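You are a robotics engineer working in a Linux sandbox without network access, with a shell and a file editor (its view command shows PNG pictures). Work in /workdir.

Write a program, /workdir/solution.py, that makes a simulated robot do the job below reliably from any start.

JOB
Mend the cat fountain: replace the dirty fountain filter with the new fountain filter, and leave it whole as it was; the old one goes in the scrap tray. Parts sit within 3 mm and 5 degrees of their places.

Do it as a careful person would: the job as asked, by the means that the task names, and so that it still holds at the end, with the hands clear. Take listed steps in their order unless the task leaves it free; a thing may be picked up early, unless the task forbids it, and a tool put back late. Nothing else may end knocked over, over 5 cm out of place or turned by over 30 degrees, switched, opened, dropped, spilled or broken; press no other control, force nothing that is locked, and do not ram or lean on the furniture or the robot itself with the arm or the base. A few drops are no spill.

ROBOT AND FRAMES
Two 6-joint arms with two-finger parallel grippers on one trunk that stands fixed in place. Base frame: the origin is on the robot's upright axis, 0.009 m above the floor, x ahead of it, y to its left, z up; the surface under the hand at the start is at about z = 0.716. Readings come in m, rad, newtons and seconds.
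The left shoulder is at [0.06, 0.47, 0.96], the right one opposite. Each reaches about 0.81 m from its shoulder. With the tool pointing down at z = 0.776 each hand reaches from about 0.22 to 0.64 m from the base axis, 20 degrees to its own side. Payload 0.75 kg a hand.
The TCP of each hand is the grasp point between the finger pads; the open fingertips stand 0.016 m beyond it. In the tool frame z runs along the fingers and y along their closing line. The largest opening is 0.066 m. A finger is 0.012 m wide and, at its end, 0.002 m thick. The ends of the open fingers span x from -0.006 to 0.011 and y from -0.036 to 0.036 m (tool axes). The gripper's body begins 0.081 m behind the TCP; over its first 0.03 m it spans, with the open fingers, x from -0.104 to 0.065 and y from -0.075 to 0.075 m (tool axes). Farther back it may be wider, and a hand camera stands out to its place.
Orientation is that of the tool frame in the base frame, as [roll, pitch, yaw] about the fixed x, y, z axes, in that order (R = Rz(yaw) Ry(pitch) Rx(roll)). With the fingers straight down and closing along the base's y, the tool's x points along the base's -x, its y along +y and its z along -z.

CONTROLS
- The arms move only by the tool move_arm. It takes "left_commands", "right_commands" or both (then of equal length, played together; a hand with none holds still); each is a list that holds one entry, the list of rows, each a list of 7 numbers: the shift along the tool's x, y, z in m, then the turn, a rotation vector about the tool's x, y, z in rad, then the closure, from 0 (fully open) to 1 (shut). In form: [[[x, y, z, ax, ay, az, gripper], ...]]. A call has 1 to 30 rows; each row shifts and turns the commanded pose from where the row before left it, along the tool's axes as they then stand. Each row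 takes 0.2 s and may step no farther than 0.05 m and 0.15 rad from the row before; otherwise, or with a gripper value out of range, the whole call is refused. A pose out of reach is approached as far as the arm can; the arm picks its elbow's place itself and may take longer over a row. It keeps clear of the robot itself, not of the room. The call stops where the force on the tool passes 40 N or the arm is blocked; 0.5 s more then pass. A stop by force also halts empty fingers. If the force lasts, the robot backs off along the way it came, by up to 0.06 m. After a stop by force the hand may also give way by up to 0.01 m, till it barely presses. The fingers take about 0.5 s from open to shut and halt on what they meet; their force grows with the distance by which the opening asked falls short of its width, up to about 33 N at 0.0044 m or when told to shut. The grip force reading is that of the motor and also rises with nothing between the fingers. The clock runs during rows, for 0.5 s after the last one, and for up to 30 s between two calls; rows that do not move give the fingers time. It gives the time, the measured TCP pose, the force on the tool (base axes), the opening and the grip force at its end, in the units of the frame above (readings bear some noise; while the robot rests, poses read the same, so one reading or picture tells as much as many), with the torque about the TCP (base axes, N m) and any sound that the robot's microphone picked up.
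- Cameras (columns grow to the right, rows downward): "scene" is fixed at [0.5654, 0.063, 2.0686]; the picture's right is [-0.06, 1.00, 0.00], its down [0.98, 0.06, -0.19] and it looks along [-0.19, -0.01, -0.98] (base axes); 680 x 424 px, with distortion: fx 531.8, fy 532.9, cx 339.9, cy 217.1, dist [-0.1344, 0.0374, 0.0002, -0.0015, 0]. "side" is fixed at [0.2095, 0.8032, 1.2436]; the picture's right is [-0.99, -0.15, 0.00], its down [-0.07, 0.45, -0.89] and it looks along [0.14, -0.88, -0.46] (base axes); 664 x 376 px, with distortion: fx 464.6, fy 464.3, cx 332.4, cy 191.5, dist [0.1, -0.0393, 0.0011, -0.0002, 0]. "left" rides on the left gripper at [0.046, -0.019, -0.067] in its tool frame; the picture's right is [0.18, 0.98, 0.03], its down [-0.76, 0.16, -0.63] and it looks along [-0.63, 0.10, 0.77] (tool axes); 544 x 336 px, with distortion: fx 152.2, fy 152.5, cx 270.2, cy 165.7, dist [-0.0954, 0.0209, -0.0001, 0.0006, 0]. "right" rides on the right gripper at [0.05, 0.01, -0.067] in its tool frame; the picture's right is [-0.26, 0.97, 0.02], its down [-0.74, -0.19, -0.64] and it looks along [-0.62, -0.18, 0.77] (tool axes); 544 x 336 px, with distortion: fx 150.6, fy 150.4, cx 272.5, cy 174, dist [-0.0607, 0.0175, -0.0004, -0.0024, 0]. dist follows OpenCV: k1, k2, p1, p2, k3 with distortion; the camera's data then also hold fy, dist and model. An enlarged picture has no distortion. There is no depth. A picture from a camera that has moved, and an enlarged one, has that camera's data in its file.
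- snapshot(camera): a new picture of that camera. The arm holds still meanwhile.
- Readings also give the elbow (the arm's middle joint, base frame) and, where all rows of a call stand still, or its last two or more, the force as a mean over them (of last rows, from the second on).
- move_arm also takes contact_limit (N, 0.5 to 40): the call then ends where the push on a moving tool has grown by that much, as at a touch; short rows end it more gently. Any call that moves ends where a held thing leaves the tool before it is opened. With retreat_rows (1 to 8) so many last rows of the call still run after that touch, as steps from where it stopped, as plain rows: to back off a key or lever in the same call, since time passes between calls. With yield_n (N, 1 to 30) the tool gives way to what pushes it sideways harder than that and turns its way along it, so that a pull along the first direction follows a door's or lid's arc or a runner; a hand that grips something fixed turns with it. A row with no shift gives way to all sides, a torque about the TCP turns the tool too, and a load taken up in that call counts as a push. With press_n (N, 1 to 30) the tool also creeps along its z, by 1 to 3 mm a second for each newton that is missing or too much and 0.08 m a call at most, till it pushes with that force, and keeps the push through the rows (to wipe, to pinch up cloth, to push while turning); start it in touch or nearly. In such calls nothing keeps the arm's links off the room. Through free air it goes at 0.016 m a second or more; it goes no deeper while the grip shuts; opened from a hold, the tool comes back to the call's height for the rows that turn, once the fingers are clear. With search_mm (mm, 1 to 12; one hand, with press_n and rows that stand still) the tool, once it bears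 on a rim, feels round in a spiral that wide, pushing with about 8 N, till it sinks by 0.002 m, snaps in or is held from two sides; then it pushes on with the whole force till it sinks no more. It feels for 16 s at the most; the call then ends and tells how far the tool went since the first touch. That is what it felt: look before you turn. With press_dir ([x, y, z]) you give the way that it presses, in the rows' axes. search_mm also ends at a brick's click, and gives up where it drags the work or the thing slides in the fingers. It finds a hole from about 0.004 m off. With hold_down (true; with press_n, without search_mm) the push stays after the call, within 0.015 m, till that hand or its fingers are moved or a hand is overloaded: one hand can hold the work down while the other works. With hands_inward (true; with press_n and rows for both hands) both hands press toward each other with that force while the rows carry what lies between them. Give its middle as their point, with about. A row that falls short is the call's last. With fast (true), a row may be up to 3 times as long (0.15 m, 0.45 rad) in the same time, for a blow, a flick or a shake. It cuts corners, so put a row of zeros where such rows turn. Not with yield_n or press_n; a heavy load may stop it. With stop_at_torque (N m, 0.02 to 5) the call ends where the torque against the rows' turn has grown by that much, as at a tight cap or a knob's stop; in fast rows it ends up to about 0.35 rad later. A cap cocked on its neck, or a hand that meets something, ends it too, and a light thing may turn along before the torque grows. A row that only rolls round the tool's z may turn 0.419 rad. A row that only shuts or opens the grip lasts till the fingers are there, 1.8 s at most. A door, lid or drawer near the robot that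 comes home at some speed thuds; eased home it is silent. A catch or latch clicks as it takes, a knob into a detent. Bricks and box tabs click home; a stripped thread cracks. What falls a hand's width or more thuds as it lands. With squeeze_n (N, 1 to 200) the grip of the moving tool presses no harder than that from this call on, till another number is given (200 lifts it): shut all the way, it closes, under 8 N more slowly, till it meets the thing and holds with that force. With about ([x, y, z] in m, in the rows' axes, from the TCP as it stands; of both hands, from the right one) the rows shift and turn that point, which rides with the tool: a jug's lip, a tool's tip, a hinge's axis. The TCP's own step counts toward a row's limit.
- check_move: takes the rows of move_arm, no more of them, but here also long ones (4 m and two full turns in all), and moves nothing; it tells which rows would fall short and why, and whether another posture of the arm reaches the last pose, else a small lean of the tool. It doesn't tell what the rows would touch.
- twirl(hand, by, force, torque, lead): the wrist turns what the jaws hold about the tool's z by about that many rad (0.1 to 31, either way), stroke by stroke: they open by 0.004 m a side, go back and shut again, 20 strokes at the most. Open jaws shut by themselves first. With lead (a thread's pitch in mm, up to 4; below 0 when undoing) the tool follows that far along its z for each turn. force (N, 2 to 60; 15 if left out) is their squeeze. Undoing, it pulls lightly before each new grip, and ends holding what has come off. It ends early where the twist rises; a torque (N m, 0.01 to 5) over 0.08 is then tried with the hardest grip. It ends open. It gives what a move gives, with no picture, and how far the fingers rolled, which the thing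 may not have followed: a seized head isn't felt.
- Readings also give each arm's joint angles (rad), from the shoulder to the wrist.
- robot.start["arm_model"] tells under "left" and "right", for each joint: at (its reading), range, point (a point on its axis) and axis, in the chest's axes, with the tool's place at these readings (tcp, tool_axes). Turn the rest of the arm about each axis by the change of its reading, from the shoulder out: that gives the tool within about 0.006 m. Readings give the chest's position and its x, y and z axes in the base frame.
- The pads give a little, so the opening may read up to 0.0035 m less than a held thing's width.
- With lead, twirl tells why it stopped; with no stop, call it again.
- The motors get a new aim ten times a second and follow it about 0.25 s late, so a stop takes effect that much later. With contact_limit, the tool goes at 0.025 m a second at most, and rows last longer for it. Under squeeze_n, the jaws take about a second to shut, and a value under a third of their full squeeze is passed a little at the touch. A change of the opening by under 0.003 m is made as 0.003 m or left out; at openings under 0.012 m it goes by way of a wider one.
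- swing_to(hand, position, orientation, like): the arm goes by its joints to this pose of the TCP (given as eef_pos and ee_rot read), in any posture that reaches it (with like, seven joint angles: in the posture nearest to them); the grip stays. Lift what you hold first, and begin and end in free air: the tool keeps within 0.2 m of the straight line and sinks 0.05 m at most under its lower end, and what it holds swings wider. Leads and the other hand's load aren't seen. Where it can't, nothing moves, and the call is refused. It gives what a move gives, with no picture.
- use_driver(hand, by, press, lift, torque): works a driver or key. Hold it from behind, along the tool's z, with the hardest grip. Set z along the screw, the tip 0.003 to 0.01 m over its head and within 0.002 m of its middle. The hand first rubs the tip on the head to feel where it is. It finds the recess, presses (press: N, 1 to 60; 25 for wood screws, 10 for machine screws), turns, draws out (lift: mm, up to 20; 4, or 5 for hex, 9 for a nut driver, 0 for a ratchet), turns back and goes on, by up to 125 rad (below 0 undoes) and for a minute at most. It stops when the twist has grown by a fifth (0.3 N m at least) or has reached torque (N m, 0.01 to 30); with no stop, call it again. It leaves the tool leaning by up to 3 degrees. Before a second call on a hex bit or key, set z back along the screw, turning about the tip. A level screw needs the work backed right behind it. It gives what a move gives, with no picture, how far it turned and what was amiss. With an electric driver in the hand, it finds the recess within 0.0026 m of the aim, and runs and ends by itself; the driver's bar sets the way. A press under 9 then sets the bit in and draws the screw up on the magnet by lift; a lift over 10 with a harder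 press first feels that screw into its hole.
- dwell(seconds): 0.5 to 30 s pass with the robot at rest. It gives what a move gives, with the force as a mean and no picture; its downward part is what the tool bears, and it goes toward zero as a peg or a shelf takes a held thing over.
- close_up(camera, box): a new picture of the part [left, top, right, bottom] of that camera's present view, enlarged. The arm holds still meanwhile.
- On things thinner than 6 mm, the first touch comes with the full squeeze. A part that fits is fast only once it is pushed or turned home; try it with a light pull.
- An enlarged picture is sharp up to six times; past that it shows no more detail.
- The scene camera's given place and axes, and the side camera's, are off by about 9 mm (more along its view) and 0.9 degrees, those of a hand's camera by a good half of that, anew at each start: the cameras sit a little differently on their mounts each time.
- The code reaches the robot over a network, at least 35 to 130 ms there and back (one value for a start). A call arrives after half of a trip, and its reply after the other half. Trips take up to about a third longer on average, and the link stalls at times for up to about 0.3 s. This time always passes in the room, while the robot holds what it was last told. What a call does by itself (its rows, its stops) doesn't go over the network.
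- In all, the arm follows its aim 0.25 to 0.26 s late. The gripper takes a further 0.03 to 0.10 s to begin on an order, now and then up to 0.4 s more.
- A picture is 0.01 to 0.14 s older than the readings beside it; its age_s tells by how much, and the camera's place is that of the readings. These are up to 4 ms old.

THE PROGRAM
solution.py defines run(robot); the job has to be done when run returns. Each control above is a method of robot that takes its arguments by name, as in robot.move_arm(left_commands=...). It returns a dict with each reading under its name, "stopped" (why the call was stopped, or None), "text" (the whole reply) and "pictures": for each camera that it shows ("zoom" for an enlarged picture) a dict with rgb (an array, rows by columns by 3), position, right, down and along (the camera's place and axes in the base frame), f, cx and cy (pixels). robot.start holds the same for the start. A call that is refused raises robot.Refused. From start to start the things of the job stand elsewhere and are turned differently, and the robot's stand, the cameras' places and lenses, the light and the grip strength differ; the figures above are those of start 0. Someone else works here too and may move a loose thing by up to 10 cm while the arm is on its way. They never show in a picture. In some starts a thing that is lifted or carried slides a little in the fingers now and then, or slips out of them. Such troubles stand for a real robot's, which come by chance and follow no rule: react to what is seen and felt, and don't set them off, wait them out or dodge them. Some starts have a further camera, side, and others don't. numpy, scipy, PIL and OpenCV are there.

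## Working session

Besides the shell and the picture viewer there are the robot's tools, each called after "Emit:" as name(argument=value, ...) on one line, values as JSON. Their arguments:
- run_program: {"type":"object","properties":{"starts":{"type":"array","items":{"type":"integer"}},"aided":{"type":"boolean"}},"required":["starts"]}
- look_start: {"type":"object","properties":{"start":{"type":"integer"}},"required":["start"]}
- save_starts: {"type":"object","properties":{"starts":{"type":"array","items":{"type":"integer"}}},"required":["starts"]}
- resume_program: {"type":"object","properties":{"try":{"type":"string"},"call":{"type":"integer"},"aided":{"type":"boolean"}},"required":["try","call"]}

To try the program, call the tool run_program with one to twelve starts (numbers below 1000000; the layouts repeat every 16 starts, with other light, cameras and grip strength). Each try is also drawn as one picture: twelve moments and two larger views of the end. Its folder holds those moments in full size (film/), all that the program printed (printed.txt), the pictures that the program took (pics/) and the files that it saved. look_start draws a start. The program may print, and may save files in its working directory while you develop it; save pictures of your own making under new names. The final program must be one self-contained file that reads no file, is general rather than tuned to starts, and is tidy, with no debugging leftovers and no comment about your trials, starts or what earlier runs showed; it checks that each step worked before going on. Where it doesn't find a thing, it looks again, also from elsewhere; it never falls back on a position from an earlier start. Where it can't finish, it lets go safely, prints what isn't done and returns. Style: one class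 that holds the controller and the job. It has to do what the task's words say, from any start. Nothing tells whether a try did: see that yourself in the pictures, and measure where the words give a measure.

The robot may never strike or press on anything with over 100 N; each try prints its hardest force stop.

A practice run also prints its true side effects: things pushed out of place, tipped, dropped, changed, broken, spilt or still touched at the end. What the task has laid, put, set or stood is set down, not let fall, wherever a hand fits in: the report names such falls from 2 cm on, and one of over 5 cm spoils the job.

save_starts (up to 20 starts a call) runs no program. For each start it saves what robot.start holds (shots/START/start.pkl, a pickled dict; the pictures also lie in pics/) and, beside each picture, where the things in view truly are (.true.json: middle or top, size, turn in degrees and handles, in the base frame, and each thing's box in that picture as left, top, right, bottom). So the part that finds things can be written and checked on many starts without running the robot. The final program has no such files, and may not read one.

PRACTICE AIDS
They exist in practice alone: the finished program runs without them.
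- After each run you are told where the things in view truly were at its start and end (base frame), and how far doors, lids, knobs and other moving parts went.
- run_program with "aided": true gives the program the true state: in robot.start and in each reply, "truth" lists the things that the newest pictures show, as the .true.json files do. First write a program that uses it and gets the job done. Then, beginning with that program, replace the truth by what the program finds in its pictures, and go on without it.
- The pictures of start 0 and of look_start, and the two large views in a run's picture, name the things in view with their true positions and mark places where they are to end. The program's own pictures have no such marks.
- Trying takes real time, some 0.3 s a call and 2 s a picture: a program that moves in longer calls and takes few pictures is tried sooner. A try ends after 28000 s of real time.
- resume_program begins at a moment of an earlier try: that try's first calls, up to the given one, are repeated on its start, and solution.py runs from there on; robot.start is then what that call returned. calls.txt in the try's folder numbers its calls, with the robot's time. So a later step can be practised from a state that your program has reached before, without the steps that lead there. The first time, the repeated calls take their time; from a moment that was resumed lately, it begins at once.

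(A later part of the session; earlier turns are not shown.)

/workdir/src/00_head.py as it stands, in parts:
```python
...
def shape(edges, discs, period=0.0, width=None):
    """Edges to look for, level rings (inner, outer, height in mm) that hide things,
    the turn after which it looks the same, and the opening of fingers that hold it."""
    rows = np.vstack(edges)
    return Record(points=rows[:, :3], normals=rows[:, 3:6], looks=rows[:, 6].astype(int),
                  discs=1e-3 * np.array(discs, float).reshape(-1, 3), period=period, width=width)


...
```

View /workdir/runs/040_start1023/film.png

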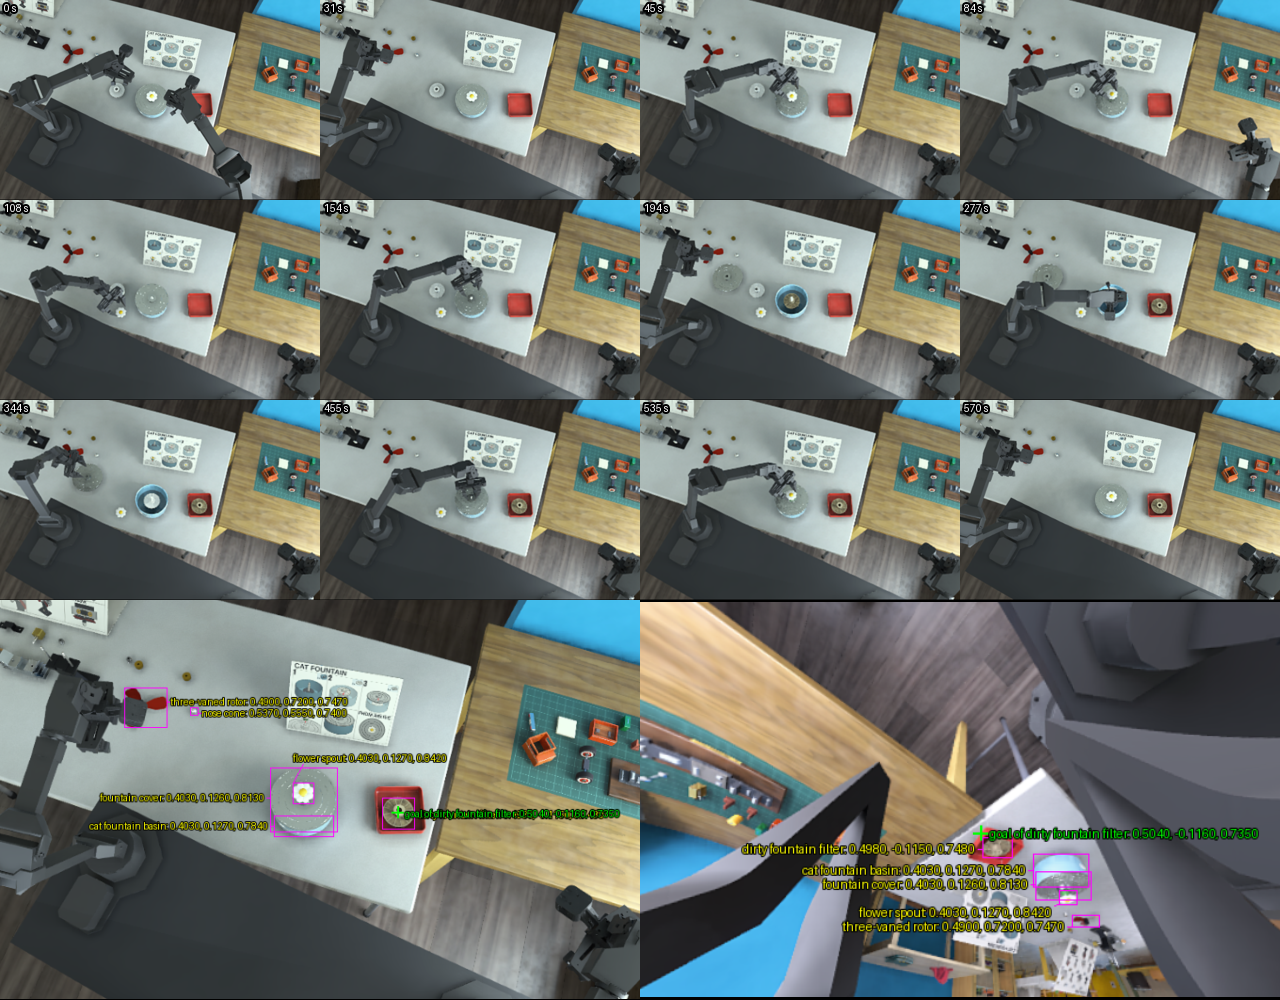

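View /workdir/runs/040_start1026/film.png

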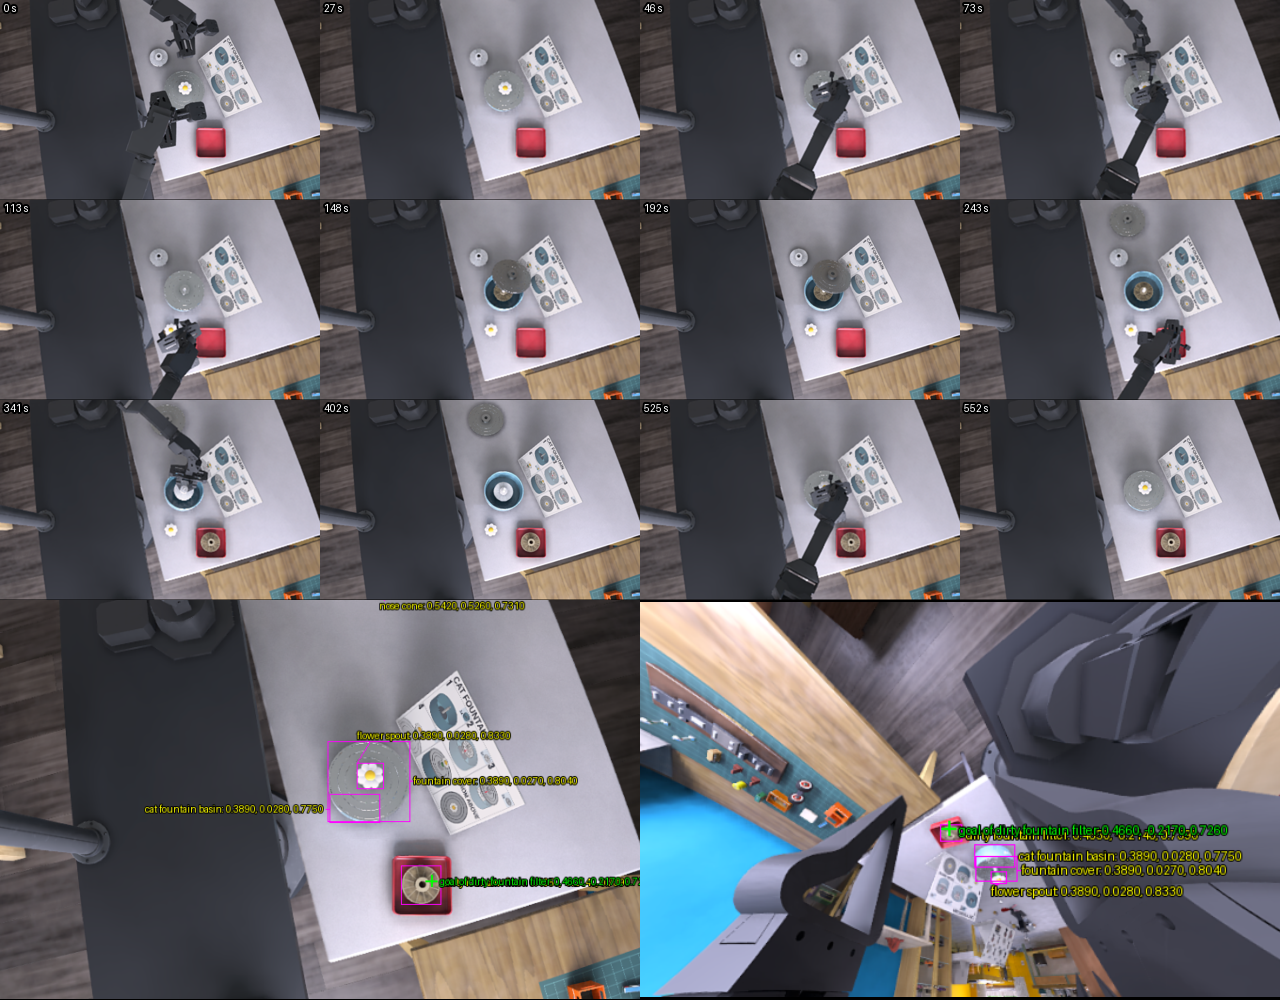

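```bash
cd /workdir && ls src && wc -l src/* && cat final.sh b.sh && sed -n 1,420p solution.py
```

```text
00_head.py
10_shapes.py
20_motion.py
30_vision.py
40_plan.py
50_job.py
  150 src/00_head.py
   42 src/10_shapes.py
  208 src/20_motion.py
  270 src/30_vision.py
  190 src/40_plan.py
  544 src/50_job.py
 1404 total
#!/bin/sh
(cat src/*.py | grep -v '# DEV$'; printf '\n\ndef run(robot):\n    FountainMender(robot).mend()\n') > solution.py && python -c "import solution" && wc solution.py
#!/bin/sh
cat src/*.py dev.py $1 > solution.py && python -c "import solution" && echo built
"""Replace the filter of a cat fountain and put the fountain together again.

The flower spout and the cover are lifted off and parked on the table, the dirty
filter goes into the scrap tray, and the new filter, the cover and the spout go
onto the riser pipe.  Every grasp and every fit is steered by matching the outline
of the part to a picture of the hand's own camera.  Units are m, rad, N and s.
"""
from contextlib import suppress
from functools import lru_cache
from types import SimpleNamespace as Record

import cv2
import numpy as np
from scipy import ndimage
from scipy.spatial.transform import Rotation

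UP = np.array([0.0, 0.0, 1.0])
AROUND = np.array([[1, 0, 0], [0, 1, 0], [-1, 0, 0], [0, -1, 0]])
HANDS = ("left", "right")
JOINTS = [0, 1, 3, 4, 5, 6]             # the readings that belong to moving joints

# How an edge looks: any step, a thin line, or a step to one of these tints on its inner side.
ANY, RIDGE, BRIGHT, DARK, BLUE, RED, YELLOW, GREEN = range(8)
TINTS = np.array([[0, 0, 0], [0, 0, 0], [1, 1, 1], [-1, -1, -1], [-3, 1, 2], [2, -1, -1], [1, 1, -2], [-1, 2, -1]]) / 3

# The three straight edges that bound an open fingertip, in the tool frame.
FINGER_EDGES = 1e-3 * np.array([[[14.1, 44.44, -8.0], [9.19, 34.28, 16.0]],
                                [[9.2, 33.0, 16.0], [-0.2, 33.0, 16.0]],
                                [[-0.19, 32.11, 16.0], [-13.05, 35.62, -20.0]]])
FINGERTIPS = np.vstack([FINGER_EDGES, FINGER_EDGES[:, ::-1] * [1, -1, 1]])
FULL_OPENING = 0.066

# Points on the outside of a hand, from the fingers to the wrist, in the tool frame.
HAND = 1e-3 * np.array([(x, side * y, z) for side in (1, -1) for x, y, z in [
    (4, 36, 12), (-15, 52, -30), (20, 52, -30), (0, 70, -60), (60, 25, -70), (65, 25, -105),
    (30, 75, -85), (-30, 75, -85), (30, 40, -85), (0, 75, -112), (-65, 22, -85),
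    (-104, 22, -81), (-115, 22, -112), (35, 35, -150), (-35, 35, -150), (30, 30, -200), (-30, 30, -200)]])
PLATFORM_FRONT, PLATFORM_TOP = 0.17, 0.84   # the slab that carries both arms

# The map of the table.
CELL = 0.005
CELLS = np.moveaxis(np.mgrid[0:0.9:CELL, -0.8:0.8:CELL, 0:1][..., 0], 0, -1)
CRUISE = 0.175                              # height of an empty hand's ways over the table
LEANS = np.radians([0, 12, 24, 32, 38, 44, 50])
SIDES = np.radians(np.arange(10, 351, 10))  # where the fingers point, from straight away from the shoulder
PIPE_TOP = 0.107
UPRIGHT = 0.12                              # a thing that seems to lean by less stands level
ATTEMPTS = 8                                # for each step of the job

# The soft joints: lag in rad (at no reach, and per m of reach), stiffness in N m/rad.
SAG = 1e-3 * np.array([[0, 0, 7, 1, 1.5, 0], [0, 45, 0, 0, 0, 0]])
FRICTION = 1e-3 * np.array([[2.7, 7, 10, 3.5, 5, 3.5], [0, 26, 0, 0, 0, 0]])
STIFFNESS = np.array([160, 150, 230, 30, 30, 30])


def turn(vector):
    """Rotation matrix of a rotation vector."""
    return cv2.Rodrigues(np.asarray(vector, float))[0]


def turn_vector(matrix):
    return Rotation.from_matrix(matrix).as_rotvec()


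def unit(vector):
    return vector / (np.linalg.norm(vector, axis=-1, keepdims=True) + 1e-12)


def turn_onto(a, b):
    """The least rotation that takes direction a to direction b."""
    axis = np.cross(a, b)
    return turn(unit(axis) * np.arctan2(np.linalg.norm(axis), a @ b))


def heading(angle):
    """Level unit vector(s)."""
    return np.stack([np.cos(angle), np.sin(angle), np.zeros_like(angle)], -1)


def bearing(vector):
    return np.arctan2(vector[..., 1], vector[..., 0])


def easing(rows):
    """A column of shares from 0 to 1 with a gentle start and end."""
    shares = np.linspace(0, 1, int(rows) + 2)[:, None]
    return shares - 0.1 * np.sin(2 * np.pi * shares)


def apart(a, b):
    """Level distance."""
    return np.linalg.norm(np.asarray(a)[..., :2] - np.asarray(b)[..., :2], axis=-1)


def wrap(angle, period=2 * np.pi):
    return (angle + period / 2) % period - period / 2


def pairs(a, b):
    """Two arrays that pair every value of a with every value of b."""
    return np.repeat(a, len(b)), np.tile(b, len(a))


def arc(radius, height, look, count, centre=(0, 0, 0), middle=0.0, span=2 * np.pi):
    """Outline rows (point, outward normal, look) along a level arc given in mm."""
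    normals = heading(middle + span * ((np.arange(count) + 0.5) / count - 0.5))
    points = 1e-3 * (np.asarray(centre) + radius * normals + height * UP)
    return np.column_stack([points, normals, np.full(count, look)])


def ring(radius, height):
    """Points on a level circle given in mm."""
    return arc(radius, height, ANY, 30)[:, :3]


def square(half, height, look, count):
    """Outline rows along the straight sides of a level square given in mm."""
    normals = np.repeat(heading(np.arange(4) * np.pi / 2), count, axis=0)
    along = np.tile(np.linspace(-0.8, 0.8, count), 4)[:, None] * np.cross(UP, normals)
    points = 1e-3 * (half * (normals + along) + height * UP)
    return np.column_stack([points, normals, np.full(4 * count, look)])


def shape(edges, discs, period=0.0, width=None):
    """Edges to look for, level rings (inner, outer, height in mm) that hide things,
    the turn after which it looks the same, and the opening of fingers that hold it."""
    rows = np.vstack(edges)
    return Record(points=rows[:, :3], normals=rows[:, 3:6], looks=rows[:, 6].astype(int),
                  discs=1e-3 * np.array(discs, float).reshape(-1, 3), period=period, width=width)


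def attitude(azimuth, lean):
    """Tool rotation(s) with the camera toward azimuth and the fingers leaning out that way."""
    lean = np.asarray(lean)[..., None]
    x = heading(azimuth) * np.cos(lean) + UP * np.sin(lean)
    z = heading(azimuth) * np.sin(lean) - UP * np.cos(lean)
    return np.stack([x, np.cross(z, x), z], -1)


def placed(points, pose):
    """Points of a body that stands at one or many poses."""
    return pose[0][..., None, :] + points @ np.swapaxes(pose[1], -1, -2)


def tilt_of(rotation):
    return np.arccos(np.clip(rotation[2, 2], -1, 1))


def yaw_of(rotation):
    return bearing(turn_onto(rotation[:, 2], UP) @ rotation[:, 0])


def cover_edges(z):
    return [arc(88, z + 8.4, ANY, 70), arc(83.3, z + 9.3, RIDGE, 70),
            arc(65.3, z + 9.6, RIDGE, 60), arc(49.3, z + 9.9, RIDGE, 50)]


def petal_edges(z):
    return [arc(8.7, z, BRIGHT, 11, 18.8 * heading(a), a, 2.2) for a in np.arange(8) * np.pi / 4]


def spout_edges(z):
    return petal_edges(z + 25.5) + [arc(10.5, z + 27.6, YELLOW, 36)]


def filter_edges(z):
    return [arc(43, z + 12.1, BRIGHT, 90), arc(16, z + 27, BRIGHT, 50)]


SPOUT = shape(spout_edges(0), [(0, 11, 4), (0, 11, 14), (0, 27.5, 25.5)], np.pi / 4, width=0.053)
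UPTURNED = shape(petal_edges(5) + [arc(10.3, 30, GREEN, 36), arc(4.5, 30, DARK, 16)],
                 [(0, 11, 20), (0, 11, 30), (0, 27.5, 5)], np.pi / 4, width=0.020)
COVER = shape(cover_edges(0) + [arc(20.75, 26, ANY, 40), arc(7.6, 26, ANY, 30)],
              [(7.8, 88, 8), (7.8, 21, 18), (7.8, 21, 26)], width=0.040)
FILTER = shape(filter_edges(0) + [arc(40.35, 12.1, DARK, 30), arc(7.7, 27, DARK, 30)],
               [(7.8, 43, 0), (7.8, 43, 12), (7.8, 16, 20), (7.8, 16, 27)], width=0.030)
TRAY = shape([square(65, 30, RED, 30)], [(60, 85, 30)], np.pi / 2)

# The fountain as it looks with three, two, one and none of its parts.
BASIN_EDGES = [arc(86, 75, BLUE, 70), arc(86, 75, BRIGHT, 50), arc(80.8, 75, DARK, 60), arc(81, 7.9, DARK, 50)]
BASIN_DISCS = [(80, 88, 75), (0, 36, 40), (0, 4.5, 106)] + [(0, 7, z) for z in (50, 60, 70, 80, 95)]
WHOLE = shape(cover_edges(69) + spout_edges(96), [(0, 21, 95), (0, 11, 108), (0, 27.5, 121.5)], np.pi / 4)
COVERED = shape(cover_edges(69) + [arc(20.75, 95, ANY, 40)], [(0, 21, 87), (0, 21, 95)])
FILLED = shape(BASIN_EDGES + filter_edges(40), [(0, 43, 52), (0, 16, 67)] + BASIN_DISCS)
EMPTY = shape(BASIN_EDGES + [arc(35.4, 40, ANY, 60), arc(7.2, 95, BRIGHT, 30)], BASIN_DISCS)

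# The ways in which a part may lie after a fall.
TILTS = [turn(0.3 * steps * heading(angle)) for steps, count in enumerate((1, 8, 14, 18))
         for angle in np.arange(count) * 2 * np.pi / count]


class FountainMender:
    """Controller of both arms and the job that they do."""

    def __init__(self, robot):
        self.robot = robot
        self.readings = dict(robot.start)
        self.sounds = ""
        self.scene_shift = np.zeros(3)
        self.arms = {name: self.make_arm(name) for name in HANDS}
        self.make_things()

    # ------------------------------------------------------------------ kinematics

    def make_arm(self, name):
        start = self.robot.start
        model = start["arm_model"][name]
        shoulder, elbow, wrist = np.array(model["point"])[[1, 3, 5]]
        links = np.diff([shoulder, elbow, wrist, model["tcp"]], axis=0)
        arm = Record(name=name, shoulder=shoulder + start["chest position"], links=np.linalg.norm(links, axis=1),
                     mirror=np.array([1, -np.sign(shoulder[1]), 1]), limits=np.array(model["range"])[JOINTS],
                     crank=model["at"][3] - np.arccos(unit(links[0]) @ unit(links[1])),
                     skew=np.eye(3),         # turns the tool as read into the tool as seen
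                     trim=np.zeros((3, 6)),  # learnt lag of each joint, by its way of moving
                     closure=0.0, load=None, pressing=False)
        self.guess_aim(arm)
        position, rotation = self.read_pose(arm)
        camera = start["pictures"][name]
        arm.eye = rotation.T @ (np.array(camera["position"]) - position)
        arm.eye_axes = np.array([camera[key] for key in ("right", "down", "along")]) @ rotation
        return arm

    def other(self, arm):
        return self.arms["left" if arm.name == "right" else "right"]

    def read_pose(self, arm):
        return (np.array(self.readings[arm.name + "_eef_pos"]),
                Rotation.from_euler("xyz", self.readings[arm.name + "_ee_rot"]).as_matrix())

    def tool_pose(self, arm):
        position, rotation = self.read_pose(arm)
        return position, arm.skew @ rotation

    def joints(self, arm):
        return self.inverse(arm, *self.read_pose(arm))

    def opening(self, arm):
        return self.readings[arm.name + "_gripper_width"]

    def force(self, arm):
        return np.array(self.readings[arm.name + "_contact_force"])

    @staticmethod
    def forward(arm, joints):
        """Tool position and rotation for one or many sets of joint angles."""
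        waist, shoulder, elbow = joints[..., :3].T
        upper, fore = (Rotation.from_euler("ZY", np.stack([waist, shoulder + bend], -1)) for bend in (arm.crank, elbow))
        hand = fore * Rotation.from_euler("ZYZ", joints[..., 3:])
        position = sum(link.apply(length * UP) for link, length in zip((upper, fore, hand), arm.links))
        return arm.shoulder + position * arm.mirror, hand.as_matrix() * np.outer(arm.mirror, arm.mirror)

    @staticmethod
    def inverse(arm, position, rotation):
        """Joint angles for one or many poses; out of reach, those of the outstretched arm."""
        upper, fore, hand = arm.links
        x, y, z = ((position - hand * rotation[..., 2] - arm.shoulder) * arm.mirror).T
        bend = np.arccos(np.clip((x * x + y * y + z * z - upper ** 2 - fore ** 2) / (2 * upper * fore), -1, 1))
        slope = np.arctan2(np.hypot(x, y), z) - np.arctan2(fore * np.sin(bend), upper + fore * np.cos(bend))
        waist = np.arctan2(y, x)
        wrist = (Rotation.from_euler("ZY", np.stack([waist, slope + bend], -1)).inv()
                 * Rotation.from_matrix(rotation * np.outer(arm.mirror, arm.mirror)))
        return np.stack([waist, slope - arm.crank, bend + arm.crank, *wrist.as_euler("ZYZ").T], -1)

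    # ------------------------------------------------------------------ motion

    def guess_aim(self, arm):
        """At the start and after a stop, the command is what holds the arm where it is."""
        sag = SAG[0] + SAG[1] * apart(self.read_pose(arm)[0], arm.shoulder)
        arm.aim, arm.aim_known = self.forward(arm, self.joints(arm) - sag), False

    def send(self, arm, poses):
        """Command the tool through poses."""
        rows, trail = [], [arm.aim]
        for position, rotation in poses:
            start, axes = trail[-1]
            shift, twist = position - start, turn_vector(axes.T @ rotation)
            pieces = int(max(np.linalg.norm(shift) / 0.048, np.linalg.norm(twist) / 0.145)) + 1
            for k in range(1, pieces + 1):
                rows.append([float(v) for v in (*(trail[-1][1].T @ shift / pieces), *(twist / pieces), arm.closure)])
                trail.append((start + shift * k / pieces, axes @ turn(twist * k / pieces)))
        for first in range(0, len(rows), 30):
            self.readings.update(self.robot.move_arm(**{arm.name + "_commands": [rows[first:first + 30]]}))
            self.sounds += "".join(line for line in self.readings["text"].splitlines() if line.startswith("heard"))
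            arm.aim, trouble = trail[min(first + 30, len(rows))], self.readings["stopped"]
            if trouble:
                for either in self.arms.values():
                    self.guess_aim(either)
            if arm.load and self.opening(arm) < 0.8 * arm.load.form.width:
                trouble = f"the {arm.load.name} slipped out of the fingers"
                self.unload(arm)
            if trouble:
                raise RuntimeError(trouble)

    def follow(self, arm, path, push=None):
        """Lead the joints along a path, each by its sag and its friction.

        In free air (push is None) the remaining lag is learnt.  Otherwise the soft
        joints are wound up so far that the tool ends up exerting the force push."""
        ways = (np.sign(np.gradient(path, axis=0)) * (np.ptp(path, axis=0) > 0.0008)).astype(int)
        lever = apart(self.forward(arm, path)[0], arm.shoulder)[:, None]
        lead = np.zeros(6)
        if push is not None:
            slopes = (self.forward(arm, path[-1] + 1e-5 * np.eye(6))[0] - self.forward(arm, path[-1])[0]) / 1e-5
            lead = slopes @ push / STIFFNESS
            ways = np.where(np.abs(lead) > 0.003, np.sign(lead), ways).astype(int)
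        lag = SAG[0] + SAG[1] * lever - ways * (FRICTION[0] + FRICTION[1] * lever) + arm.trim[ways, np.arange(6)]
        commands = path - lag + lead
        if lead.any():
            commands = np.linspace(self.inverse(arm, *arm.aim), commands[-1], len(path) + 3)[1:]
        self.send(arm, zip(*self.forward(arm, commands)))
        miss = np.abs(ways[-1]) * wrap(self.joints(arm) - path[-1])
        if push is None and arm.aim_known:
            arm.trim[ways[-1], np.arange(6)] += 0.7 * np.clip(miss, -0.006, 0.006)
            arm.trim = np.clip(arm.trim, -0.025, 0.025)
        elif push is None:
            arm.aim = self.forward(arm, commands[-1] + np.clip(miss, -0.02, 0.02))

    def move(self, arm, position, rotation=None, speed=0.12, push=None):
        """Go directly to a pose; long level ways curve round the shoulder."""
        start, axes = self.read_pose(arm)
        goal = axes if rotation is None else arm.skew.T @ rotation
        swing = (bearing(position - arm.shoulder) - bearing(start - arm.shoulder)) * UP
        shift = turn(-swing) @ (position - arm.shoulder) - (start - arm.shoulder)
        twist = turn_vector(axes.T @ turn(-swing) @ goal)
        shares = easing(max(np.linalg.norm(position - start) / (0.2 * speed), np.linalg.norm(twist) / 0.09))
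        swings, twists = (Rotation.from_rotvec(shares * vector).as_matrix() for vector in (swing, twist))
        places = arm.shoulder + np.einsum("nij,nj->ni", swings, start - arm.shoulder + shares * shift)
        path = np.unwrap(self.inverse(arm, places, swings @ axes @ twists), axis=0)
        if self.strain(arm, path[1:]).max() == np.inf:
            raise RuntimeError(f"the {arm.name} hand cannot reach {np.round(position, 2)}")
        self.follow(arm, self.arched(arm, path) if apart(position, start) > 0.06 else path, push)

    def arched(self, arm, path):
        """Raise the middle of a path until the hand and its load pass over the clutter."""
        poses = self.forward(arm, path)
        points = placed(np.vstack([HAND, placed(arm.load.radius * AROUND, arm.hold)]) if arm.load else HAND, poses)
        lack = 0.025 - self.clearance(self.table + self.clutter, points, 0.07).min()
        from_ends = np.minimum(apart(points, points[0]).max(1), apart(points, points[-1]).max(1))
        rises = np.clip(lack, 0, 1.5 * from_ends)
        return path - np.outer(rises / apart(poses[0], arm.shoulder), np.eye(6)[1])

    def arrive(self, arm, position, rotation, speed=0.06):
        """Come down to a pose with a short run-up of every joint, so that friction acts the same each time."""
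        goal, above = (self.inverse(arm, position + rise * UP, arm.skew.T @ rotation) for rise in (0, 0.008))
        run_up = np.where(goal < above - 0.0005, -1, 1) * np.maximum(np.abs(goal - above), 0.008)
        place, axes = self.forward(arm, goal - run_up)
        self.move(arm, place, arm.skew @ axes, speed)
        self.follow(arm, goal - run_up * (1 - easing(2)))

    def sink(self, arm, depth, step=0.003):
        """Go on downward in steps; True as soon as the hand meets something."""
        heights = [self.read_pose(arm)[0][2]]
        for count in range(1, round(depth / step) + 1):
            self.send(arm, [(arm.aim[0] - share * step * UP, arm.aim[1]) for share in (0.5, 1)])
            heights.append(self.read_pose(arm)[0][2])
            if heights[-2] - heights[-1] < 0.4 * step and heights[0] - heights[-1] < count * step - 0.003:
                return True
        return False

    @staticmethod
    def strain(arm, joints):
        """Cost of postures near joint limits, the outstretched arm or the straight wrist."""
        margin = np.minimum(joints - arm.limits[:, 0], arm.limits[:, 1] - joints).min(-1)
        margins = np.stack([margin, 0.5 * (joints[..., 2] - arm.crank - 0.33), 0.6 * joints[..., 4]], -1)
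        return np.where(margins.min(-1) > 0.02, np.sum((0.15 / np.maximum(margins, 0.02)) ** 3, -1), np.inf)

    def set_jaws(self, arm, opening):
        arm.closure = float(np.clip(1 - opening / FULL_OPENING, 0, 1))
        self.send(arm, [arm.aim] * 2)

    def travel(self, arm, position, rotation):
        """Take the empty hand up, and in an arc over everything to a pose at cruising height or more."""
        start = self.read_pose(arm)[0]
        if start[2] < self.table + CRUISE - 0.01:
            self.move(arm, np.r_[start[:2], self.table + CRUISE])
        first = self.joints(arm)
        change = self.inverse(arm, position, rotation) - first
        shares = easing(np.abs(change / [0.08, 0.08, 0.1, 0.14, 0.14, 0.14]).max())
        path = first + shares * change
        path[:, 1] -= min(0.25, 0.2 * np.abs(change).max()) * np.sin(np.pi * shares[:, 0])
        self.follow(arm, self.arched(arm, path))
        self.fix_aim(arm)

    def fix_aim(self, arm):
        """Rows only add to the command, and so do their errors; a swing to the spot sets it outright."""
        with suppress(self.robot.Refused):
            self.readings.update(self.robot.swing_to(
                hand=arm.name, position=arm.aim[0].tolist(), like=self.readings[arm.name + "_joint angles"],
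                orientation=Rotation.from_matrix(arm.aim[1]).as_euler("xyz").tolist()))
            arm.aim_known = True

    def park(self, arm):
        """Take a hand out of the way, to where its camera overlooks its side of the table."""
        position = arm.shoulder + [0.21, -0.05, 0.12] * arm.mirror
        if np.linalg.norm(self.read_pose(arm)[0] - position) > 0.03 or not arm.aim_known:
            self.travel(arm, position, attitude(np.pi + 1.2 * arm.mirror[1], 0))

    def park_both(self):
        for arm in self.arms.values():
            self.park(arm)

    # ------------------------------------------------------------------ cameras

    @staticmethod
    def project(view, points):
        """Pixels of points; those that the lens cannot see get pixels far outside."""
        local = (np.asarray(points) - view.place) @ view.axes.T
        depth = np.maximum(local[..., 2], 1e-4)
        x, y = local[..., 0] / depth, local[..., 1] / depth
        r2 = np.minimum(x * x + y * y, 50.0)
        k1, k2, p1, p2, _ = view.dist
        scale = 1 + r2 * (k1 + k2 * r2)
        u = view.cx + view.f * (x * scale + 2 * p1 * x * y + p2 * (r2 + 2 * x * x))
        v = view.cy + view.fy * (y * scale + 2 * p2 * x * y + p1 * (r2 + 2 * y * y))
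        sound = (r2 < 8) & (1 + r2 * (3 * k1 + 5 * k2 * r2) > 0.1)
        return np.where(sound[..., None], np.stack([u, v], -1), -1e4)

    @staticmethod
    def in_frame(view, pixels, margin=2):
        size = np.array(view.rgb.shape[1::-1])
```

View /workdir/runs/040_start1027/film.png

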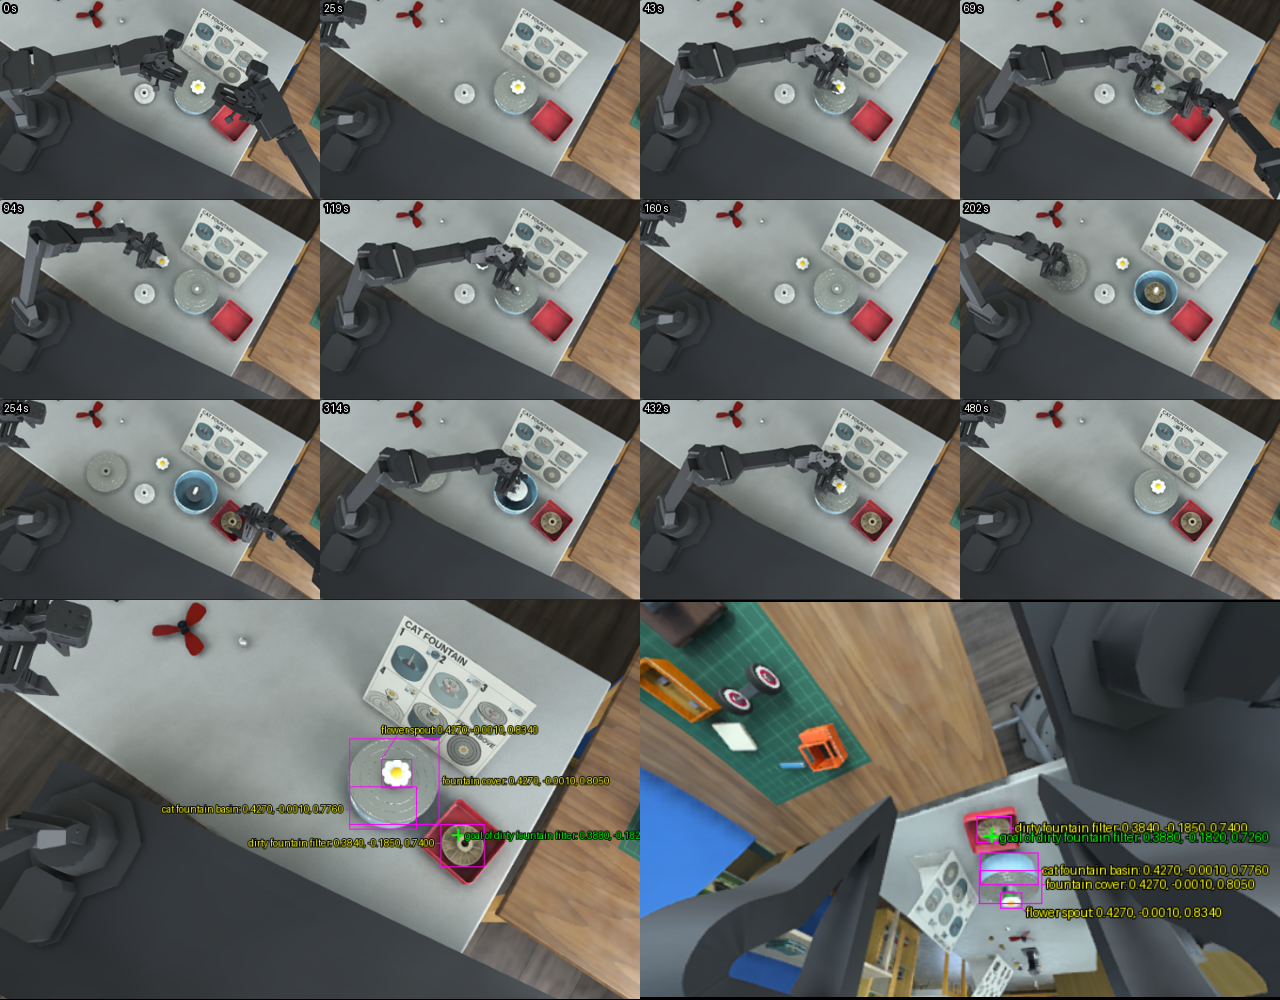

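View /workdir/runs/040_start1029/film.png

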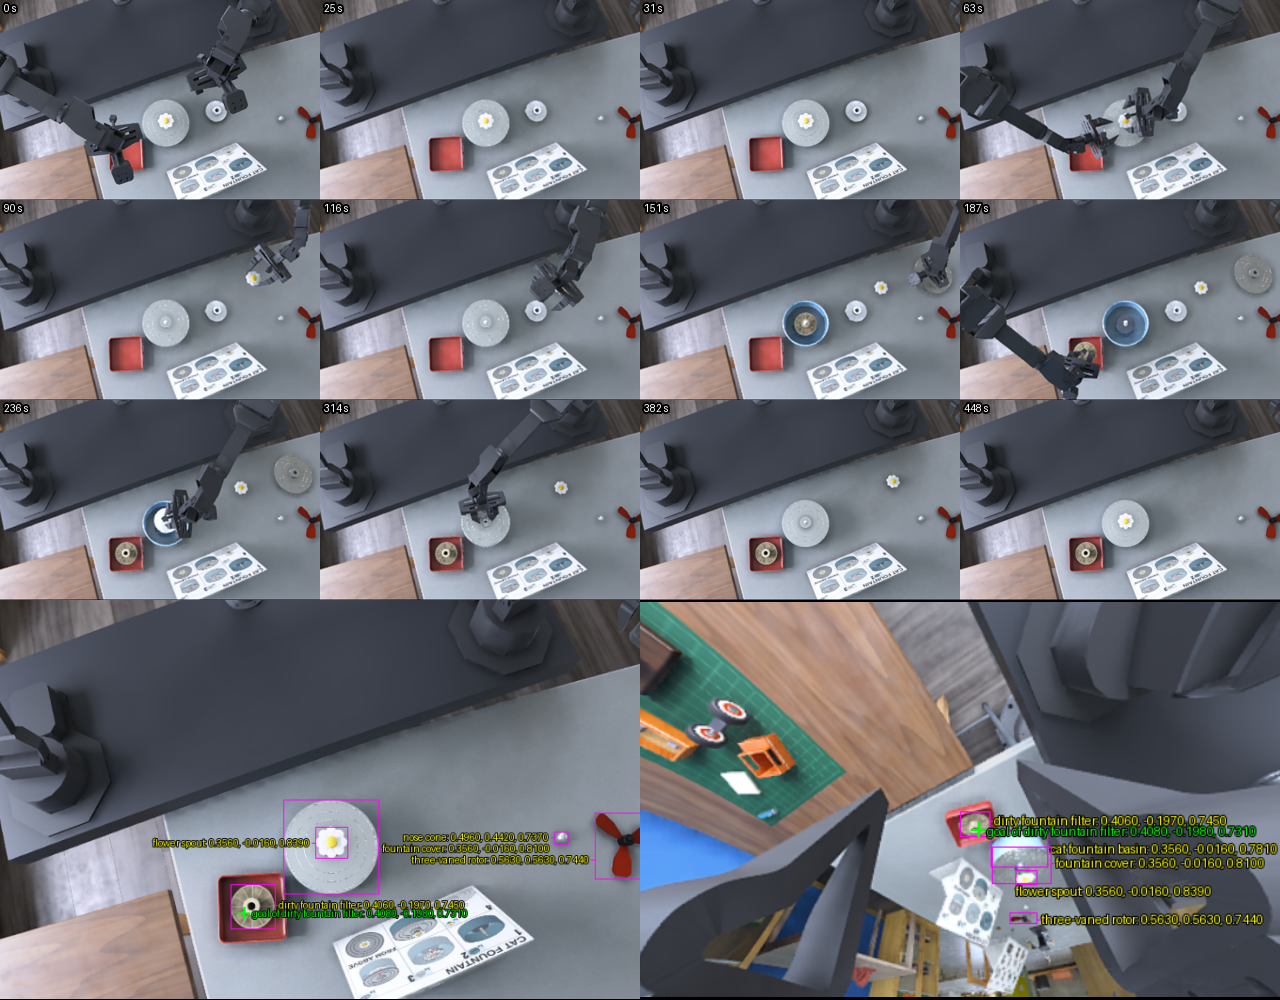

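View /workdir/runs/040_start1030/film.png

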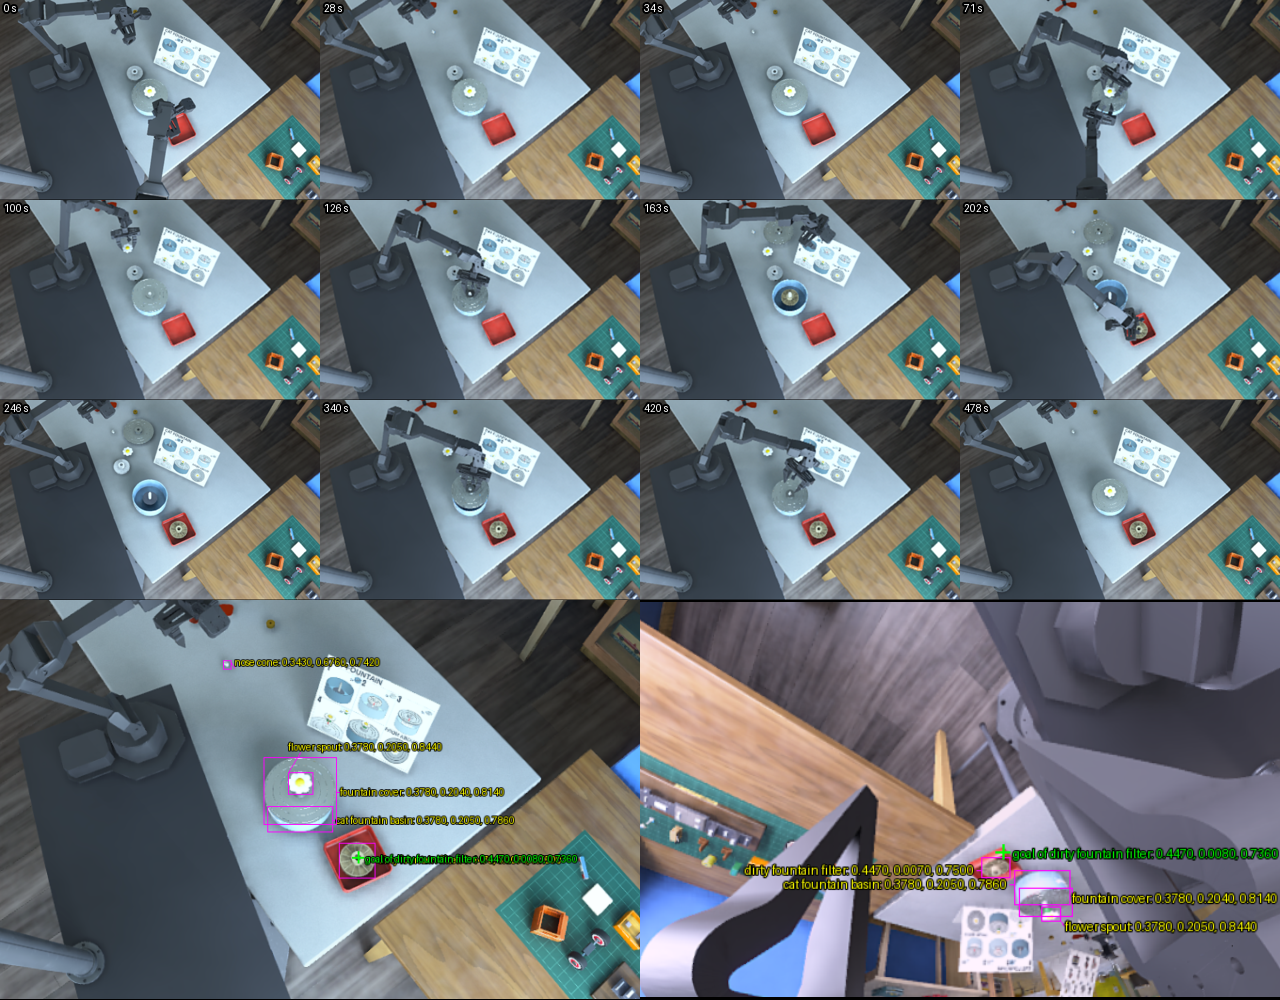

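View /workdir/runs/040_start1031/film.png

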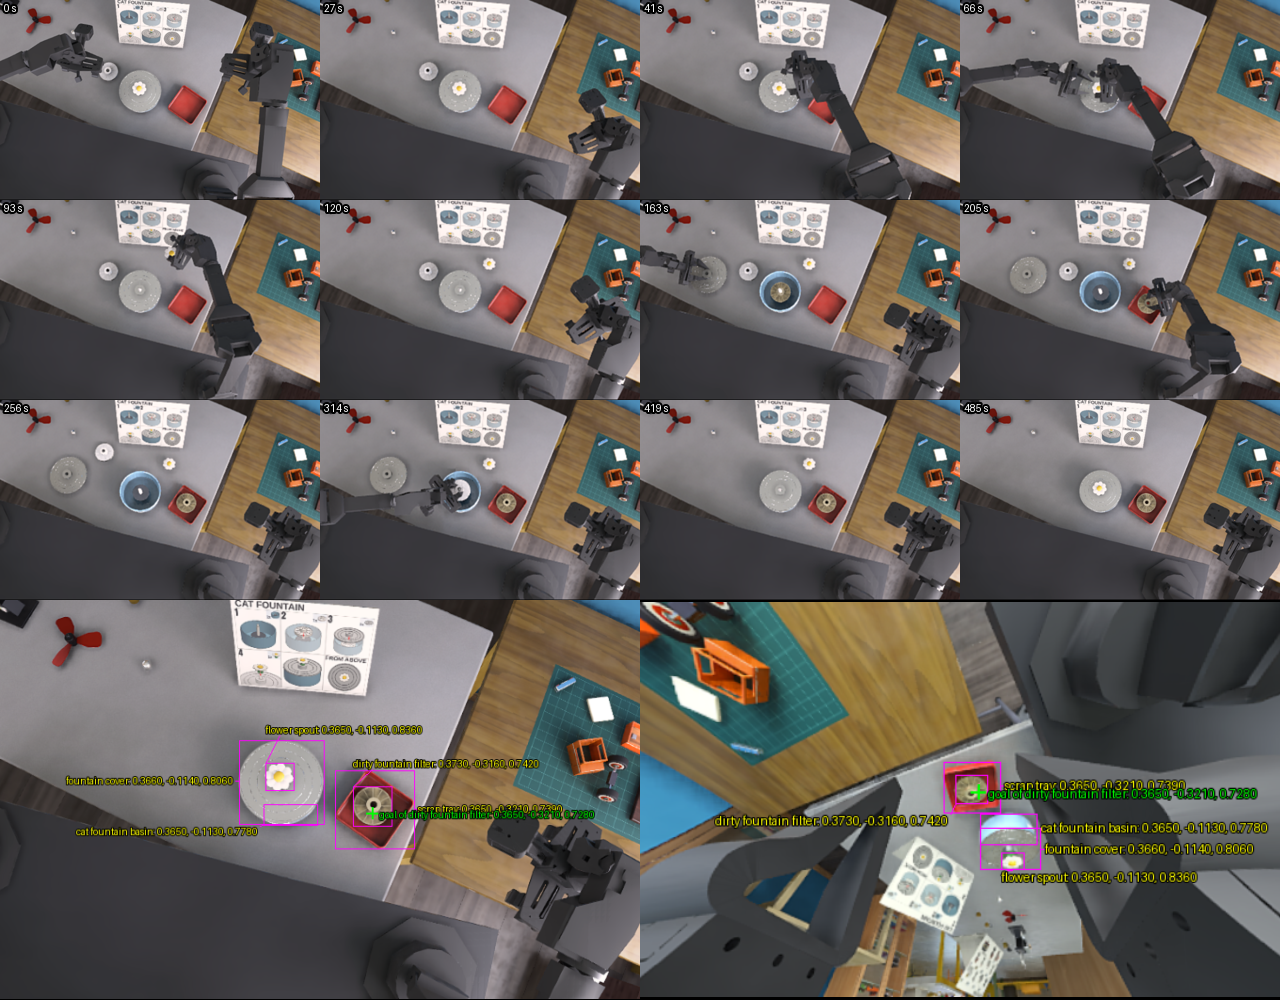

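```bash
cd /workdir && cmp solution.py runs/040_start1031/solution.py && cmp solution.py runs/039_start1008/solution.py && echo same; for d in runs/039_* runs/040_*; do echo "$d: $(grep -c slipped $d/printed.txt) slips, $(grep -c 'not seen' $d/printed.txt) not-seen, $(grep -ci thud $d/calls.txt) thuds, last: $(tail -1 $d/printed.txt)"; done; head -c 600 runs/040_start1023/calls.txt
```

```text
same
runs/039_start1008: 0 slips, 0 not-seen, 0 thuds, last: The fountain is mended.
runs/039_start1009: 0 slips, 0 not-seen, 0 thuds, last: The fountain is mended.
runs/039_start1010: 0 slips, 0 not-seen, 0 thuds, last: The fountain is mended.
runs/039_start1011: 2 slips, 0 not-seen, 0 thuds, last: The fountain is mended.
runs/039_start1012: 0 slips, 0 not-seen, 0 thuds, last: The fountain is mended.
runs/039_start1013: 0 slips, 0 not-seen, 0 thuds, last: The fountain is mended.
runs/039_start1014: 0 slips, 1 not-seen, 0 thuds, last: The fountain is mended.
runs/039_start1015: 0 slips, 0 not-seen, 0 thuds, last: The fountain is mended.
runs/039_start1016: 1 slips, 0 not-seen, 0 thuds, last: The fountain is mended.
runs/039_start1017: 0 slips, 0 not-seen, 0 thuds, last: The fountain is mended.
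runs/039_start1018: 0 slips, 1 not-seen, 0 thuds, last: The fountain is mended.
runs/039_start1019: 0 slips, 0 not-seen, 0 thuds, last: The fountain is mended.
runs/040_start1020: 0 slips, 0 not-seen, 0 thuds, last: The fountain is mended.
runs/040_start1021: 0 slips, 0 not-seen, 0 thuds, last: The fountain is mended.
runs/040_start1022: 0 slips, 0 not-seen, 0 thuds, last: The fountain is mended.
runs/040_start1023: 3 slips, 0 not-seen, 0 thuds, last: The fountain is mended.
runs/040_start1024: 0 slips, 0 not-seen, 0 thuds, last: The fountain is mended.
runs/040_start1025: 0 slips, 0 not-seen, 0 thuds, last: The fountain is mended.
runs/040_start1026: 2 slips, 0 not-seen, 0 thuds, last: The fountain is mended.
runs/040_start1027: 2 slips, 0 not-seen, 0 thuds, last: The fountain is mended.
runs/040_start1028: 0 slips, 0 not-seen, 0 thuds, last: The fountain is mended.
runs/040_start1029: 0 slips, 1 not-seen, 0 thuds, last: The fountain is mended.
runs/040_start1030: 0 slips, 1 not-seen, 0 thuds, last: The fountain is mended.
runs/040_start1031: 0 slips, 1 not-seen, 0 thuds, last: The fountain is mended.
1 0.1 s close_up
2 3.9 s move_arm
3 4.7 s swing_to
4 6.8 s move_arm
5 6.9 s close_up
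6 10.5 s move_arm
7 10.6 s close_up
8 12.8 s move_arm
9 12.9 s close_up
10 13.9 s close_up
11 19.1 s move_arm
12 19.9 s swing_to
13 22.1 s move_arm
14 22.2 s close_up
15 25.8 s move_arm
16 25.9 s close_up
17 28.1 s move_arm
18 28.2 s close_up
19 29.3 s snapshot
20 30.3 s close_up
21 30.6 s snapshot
22 31.1 s close_up
23 31.4 s snapshot
24 31.7 s close_up
25 31.9 s snapshot
26 32.0 s snapshot
27 32.1 s snapshot
28 39.3 s move_arm
29 40.5 s move_arm
30 41.3 s swing_to
31 41.4 s close_up
32 43.1 s move_arm
33 44.
```

```bash
cd /workdir && ls runs/040_start1026/pics | grep png | tr '\n' ' ' ; python - <<'E'
import glob,cv2,numpy as np
fs=sorted(glob.glob('runs/040_start1026/pics/*.png'))
print(len(fs))
ims=[]
for f in fs:
    im=cv2.imread(f); s=150/max(im.shape[:2]); im=cv2.resize(im,None,fx=s,fy=s,interpolation=cv2.INTER_AREA)
    c=np.zeros((150,150,3),np.uint8); c[:im.shape[0],:im.shape[1]]=im[:150,:150]
    cv2.putText(c,f.split('/')[-1][:-4],(2,12),0,0.4,(0,255,255),1); ims.append(c)
while len(ims)%12: ims.append(np.zeros((150,150,3),np.uint8))
cv2.imwrite('/tmp/sheet1026.png',np.vstack([np.hstack(ims[i:i+12]) for i in range(0,len(ims),12)]))
E
```

```text
000_left.png 000_right.png 000_scene.png 000_side.png 001_zoom.png 006_zoom.png 009_zoom.png 011_zoom.png 012_zoom.png 017_zoom.png 020_zoom.png 022_zoom.png 023_scene.png 024_zoom.png 025_scene.png 026_zoom.png 027_scene.png 028_zoom.png 029_scene.png 030_left.png 031_right.png 036_zoom.png 041_zoom.png 046_zoom.png 049_zoom.png 053_zoom.png 059_zoom.png 061_zoom.png 075_zoom.png 077_zoom.png 080_zoom.png 097_zoom.png 108_zoom.png 110_zoom.png 112_zoom.png 116_zoom.png 118_zoom.png 127_zoom.png 128_zoom.png 129_zoom.png 130_zoom.png 131_zoom.png 132_zoom.png 134_zoom.png 135_zoom.png 136_scene.png 137_zoom.png 138_zoom.png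 139_zoom.png 142_left.png 143_zoom.png 144_zoom.png 145_zoom.png 149_left.png 150_zoom.png 151_zoom.png 152_zoom.png 158_right.png 159_zoom.png 160_zoom.png 161_zoom.png 164_right.png 165_zoom.png 166_zoom.png 167_zoom.png 171_zoom.png 172_zoom.png 173_zoom.png 174_zoom.png 175_zoom.png 176_zoom.png 177_scene.png 178_left.png 179_right.png 183_zoom.png 185_zoom.png 188_zoom.png 191_zoom.png 193_zoom.png 195_zoom.png 212_zoom.png 220_zoom.png 223_zoom.png 225_zoom.png 227_zoom.png 231_zoom.png 233_zoom.png 235_zoom.png 252_zoom.png 253_zoom.png 262_zoom.png 265_zoom.png 268_zoom.png 270_zoom.png 273_zoom.png 275_zoom.png 276_zoom.png 279_zoom.png 280_zoom.png 283_zoom.png 284_zoom.png 288_zoom.png 289_zoom.png 294_zoom.png 319_zoom.png 326_zoom.png 329_zoom.png 332_zoom.png 334_zoom.png 336_zoom.png 346_zoom.png 347_zoom.png 348_zoom.png 350_zoom.png 351_zoom.png 352_zoom.png 353_zoom.png 354_zoom.png 355_zoom.png 356_zoom.png 357_scene.png 358_left.png 359_right.png 363_zoom.png 366_zoom.png 368_zoom.png 370_zoom.png 372_zoom.png 376_zoom.png 378_zoom.png 381_zoom.png 382_zoom.png 385_zoom.png 386_zoom.png 389_zoom.png 390_zoom.png 393_zoom.png 394_zoom.png 397_zoom.png 399_zoom.png 404_zoom.png 417_zoom.png 426_zoom.png 429_zoom.png 431_zoom.png 433_zoom.png 435_zoom.png 439_zoom.png 441_zoom.png 442_zoom.png 445_zoom.png 448_zoom.png 451_zoom.png 454_zoom.png 457_zoom.png 460_zoom.png 475_zoom.png 481_zoom.png 482_zoom.png 483_zoom.png 484_zoom.png 485_zoom.png 486_zoom.png 487_scene.png 488_left.png 489_right.png 166
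```

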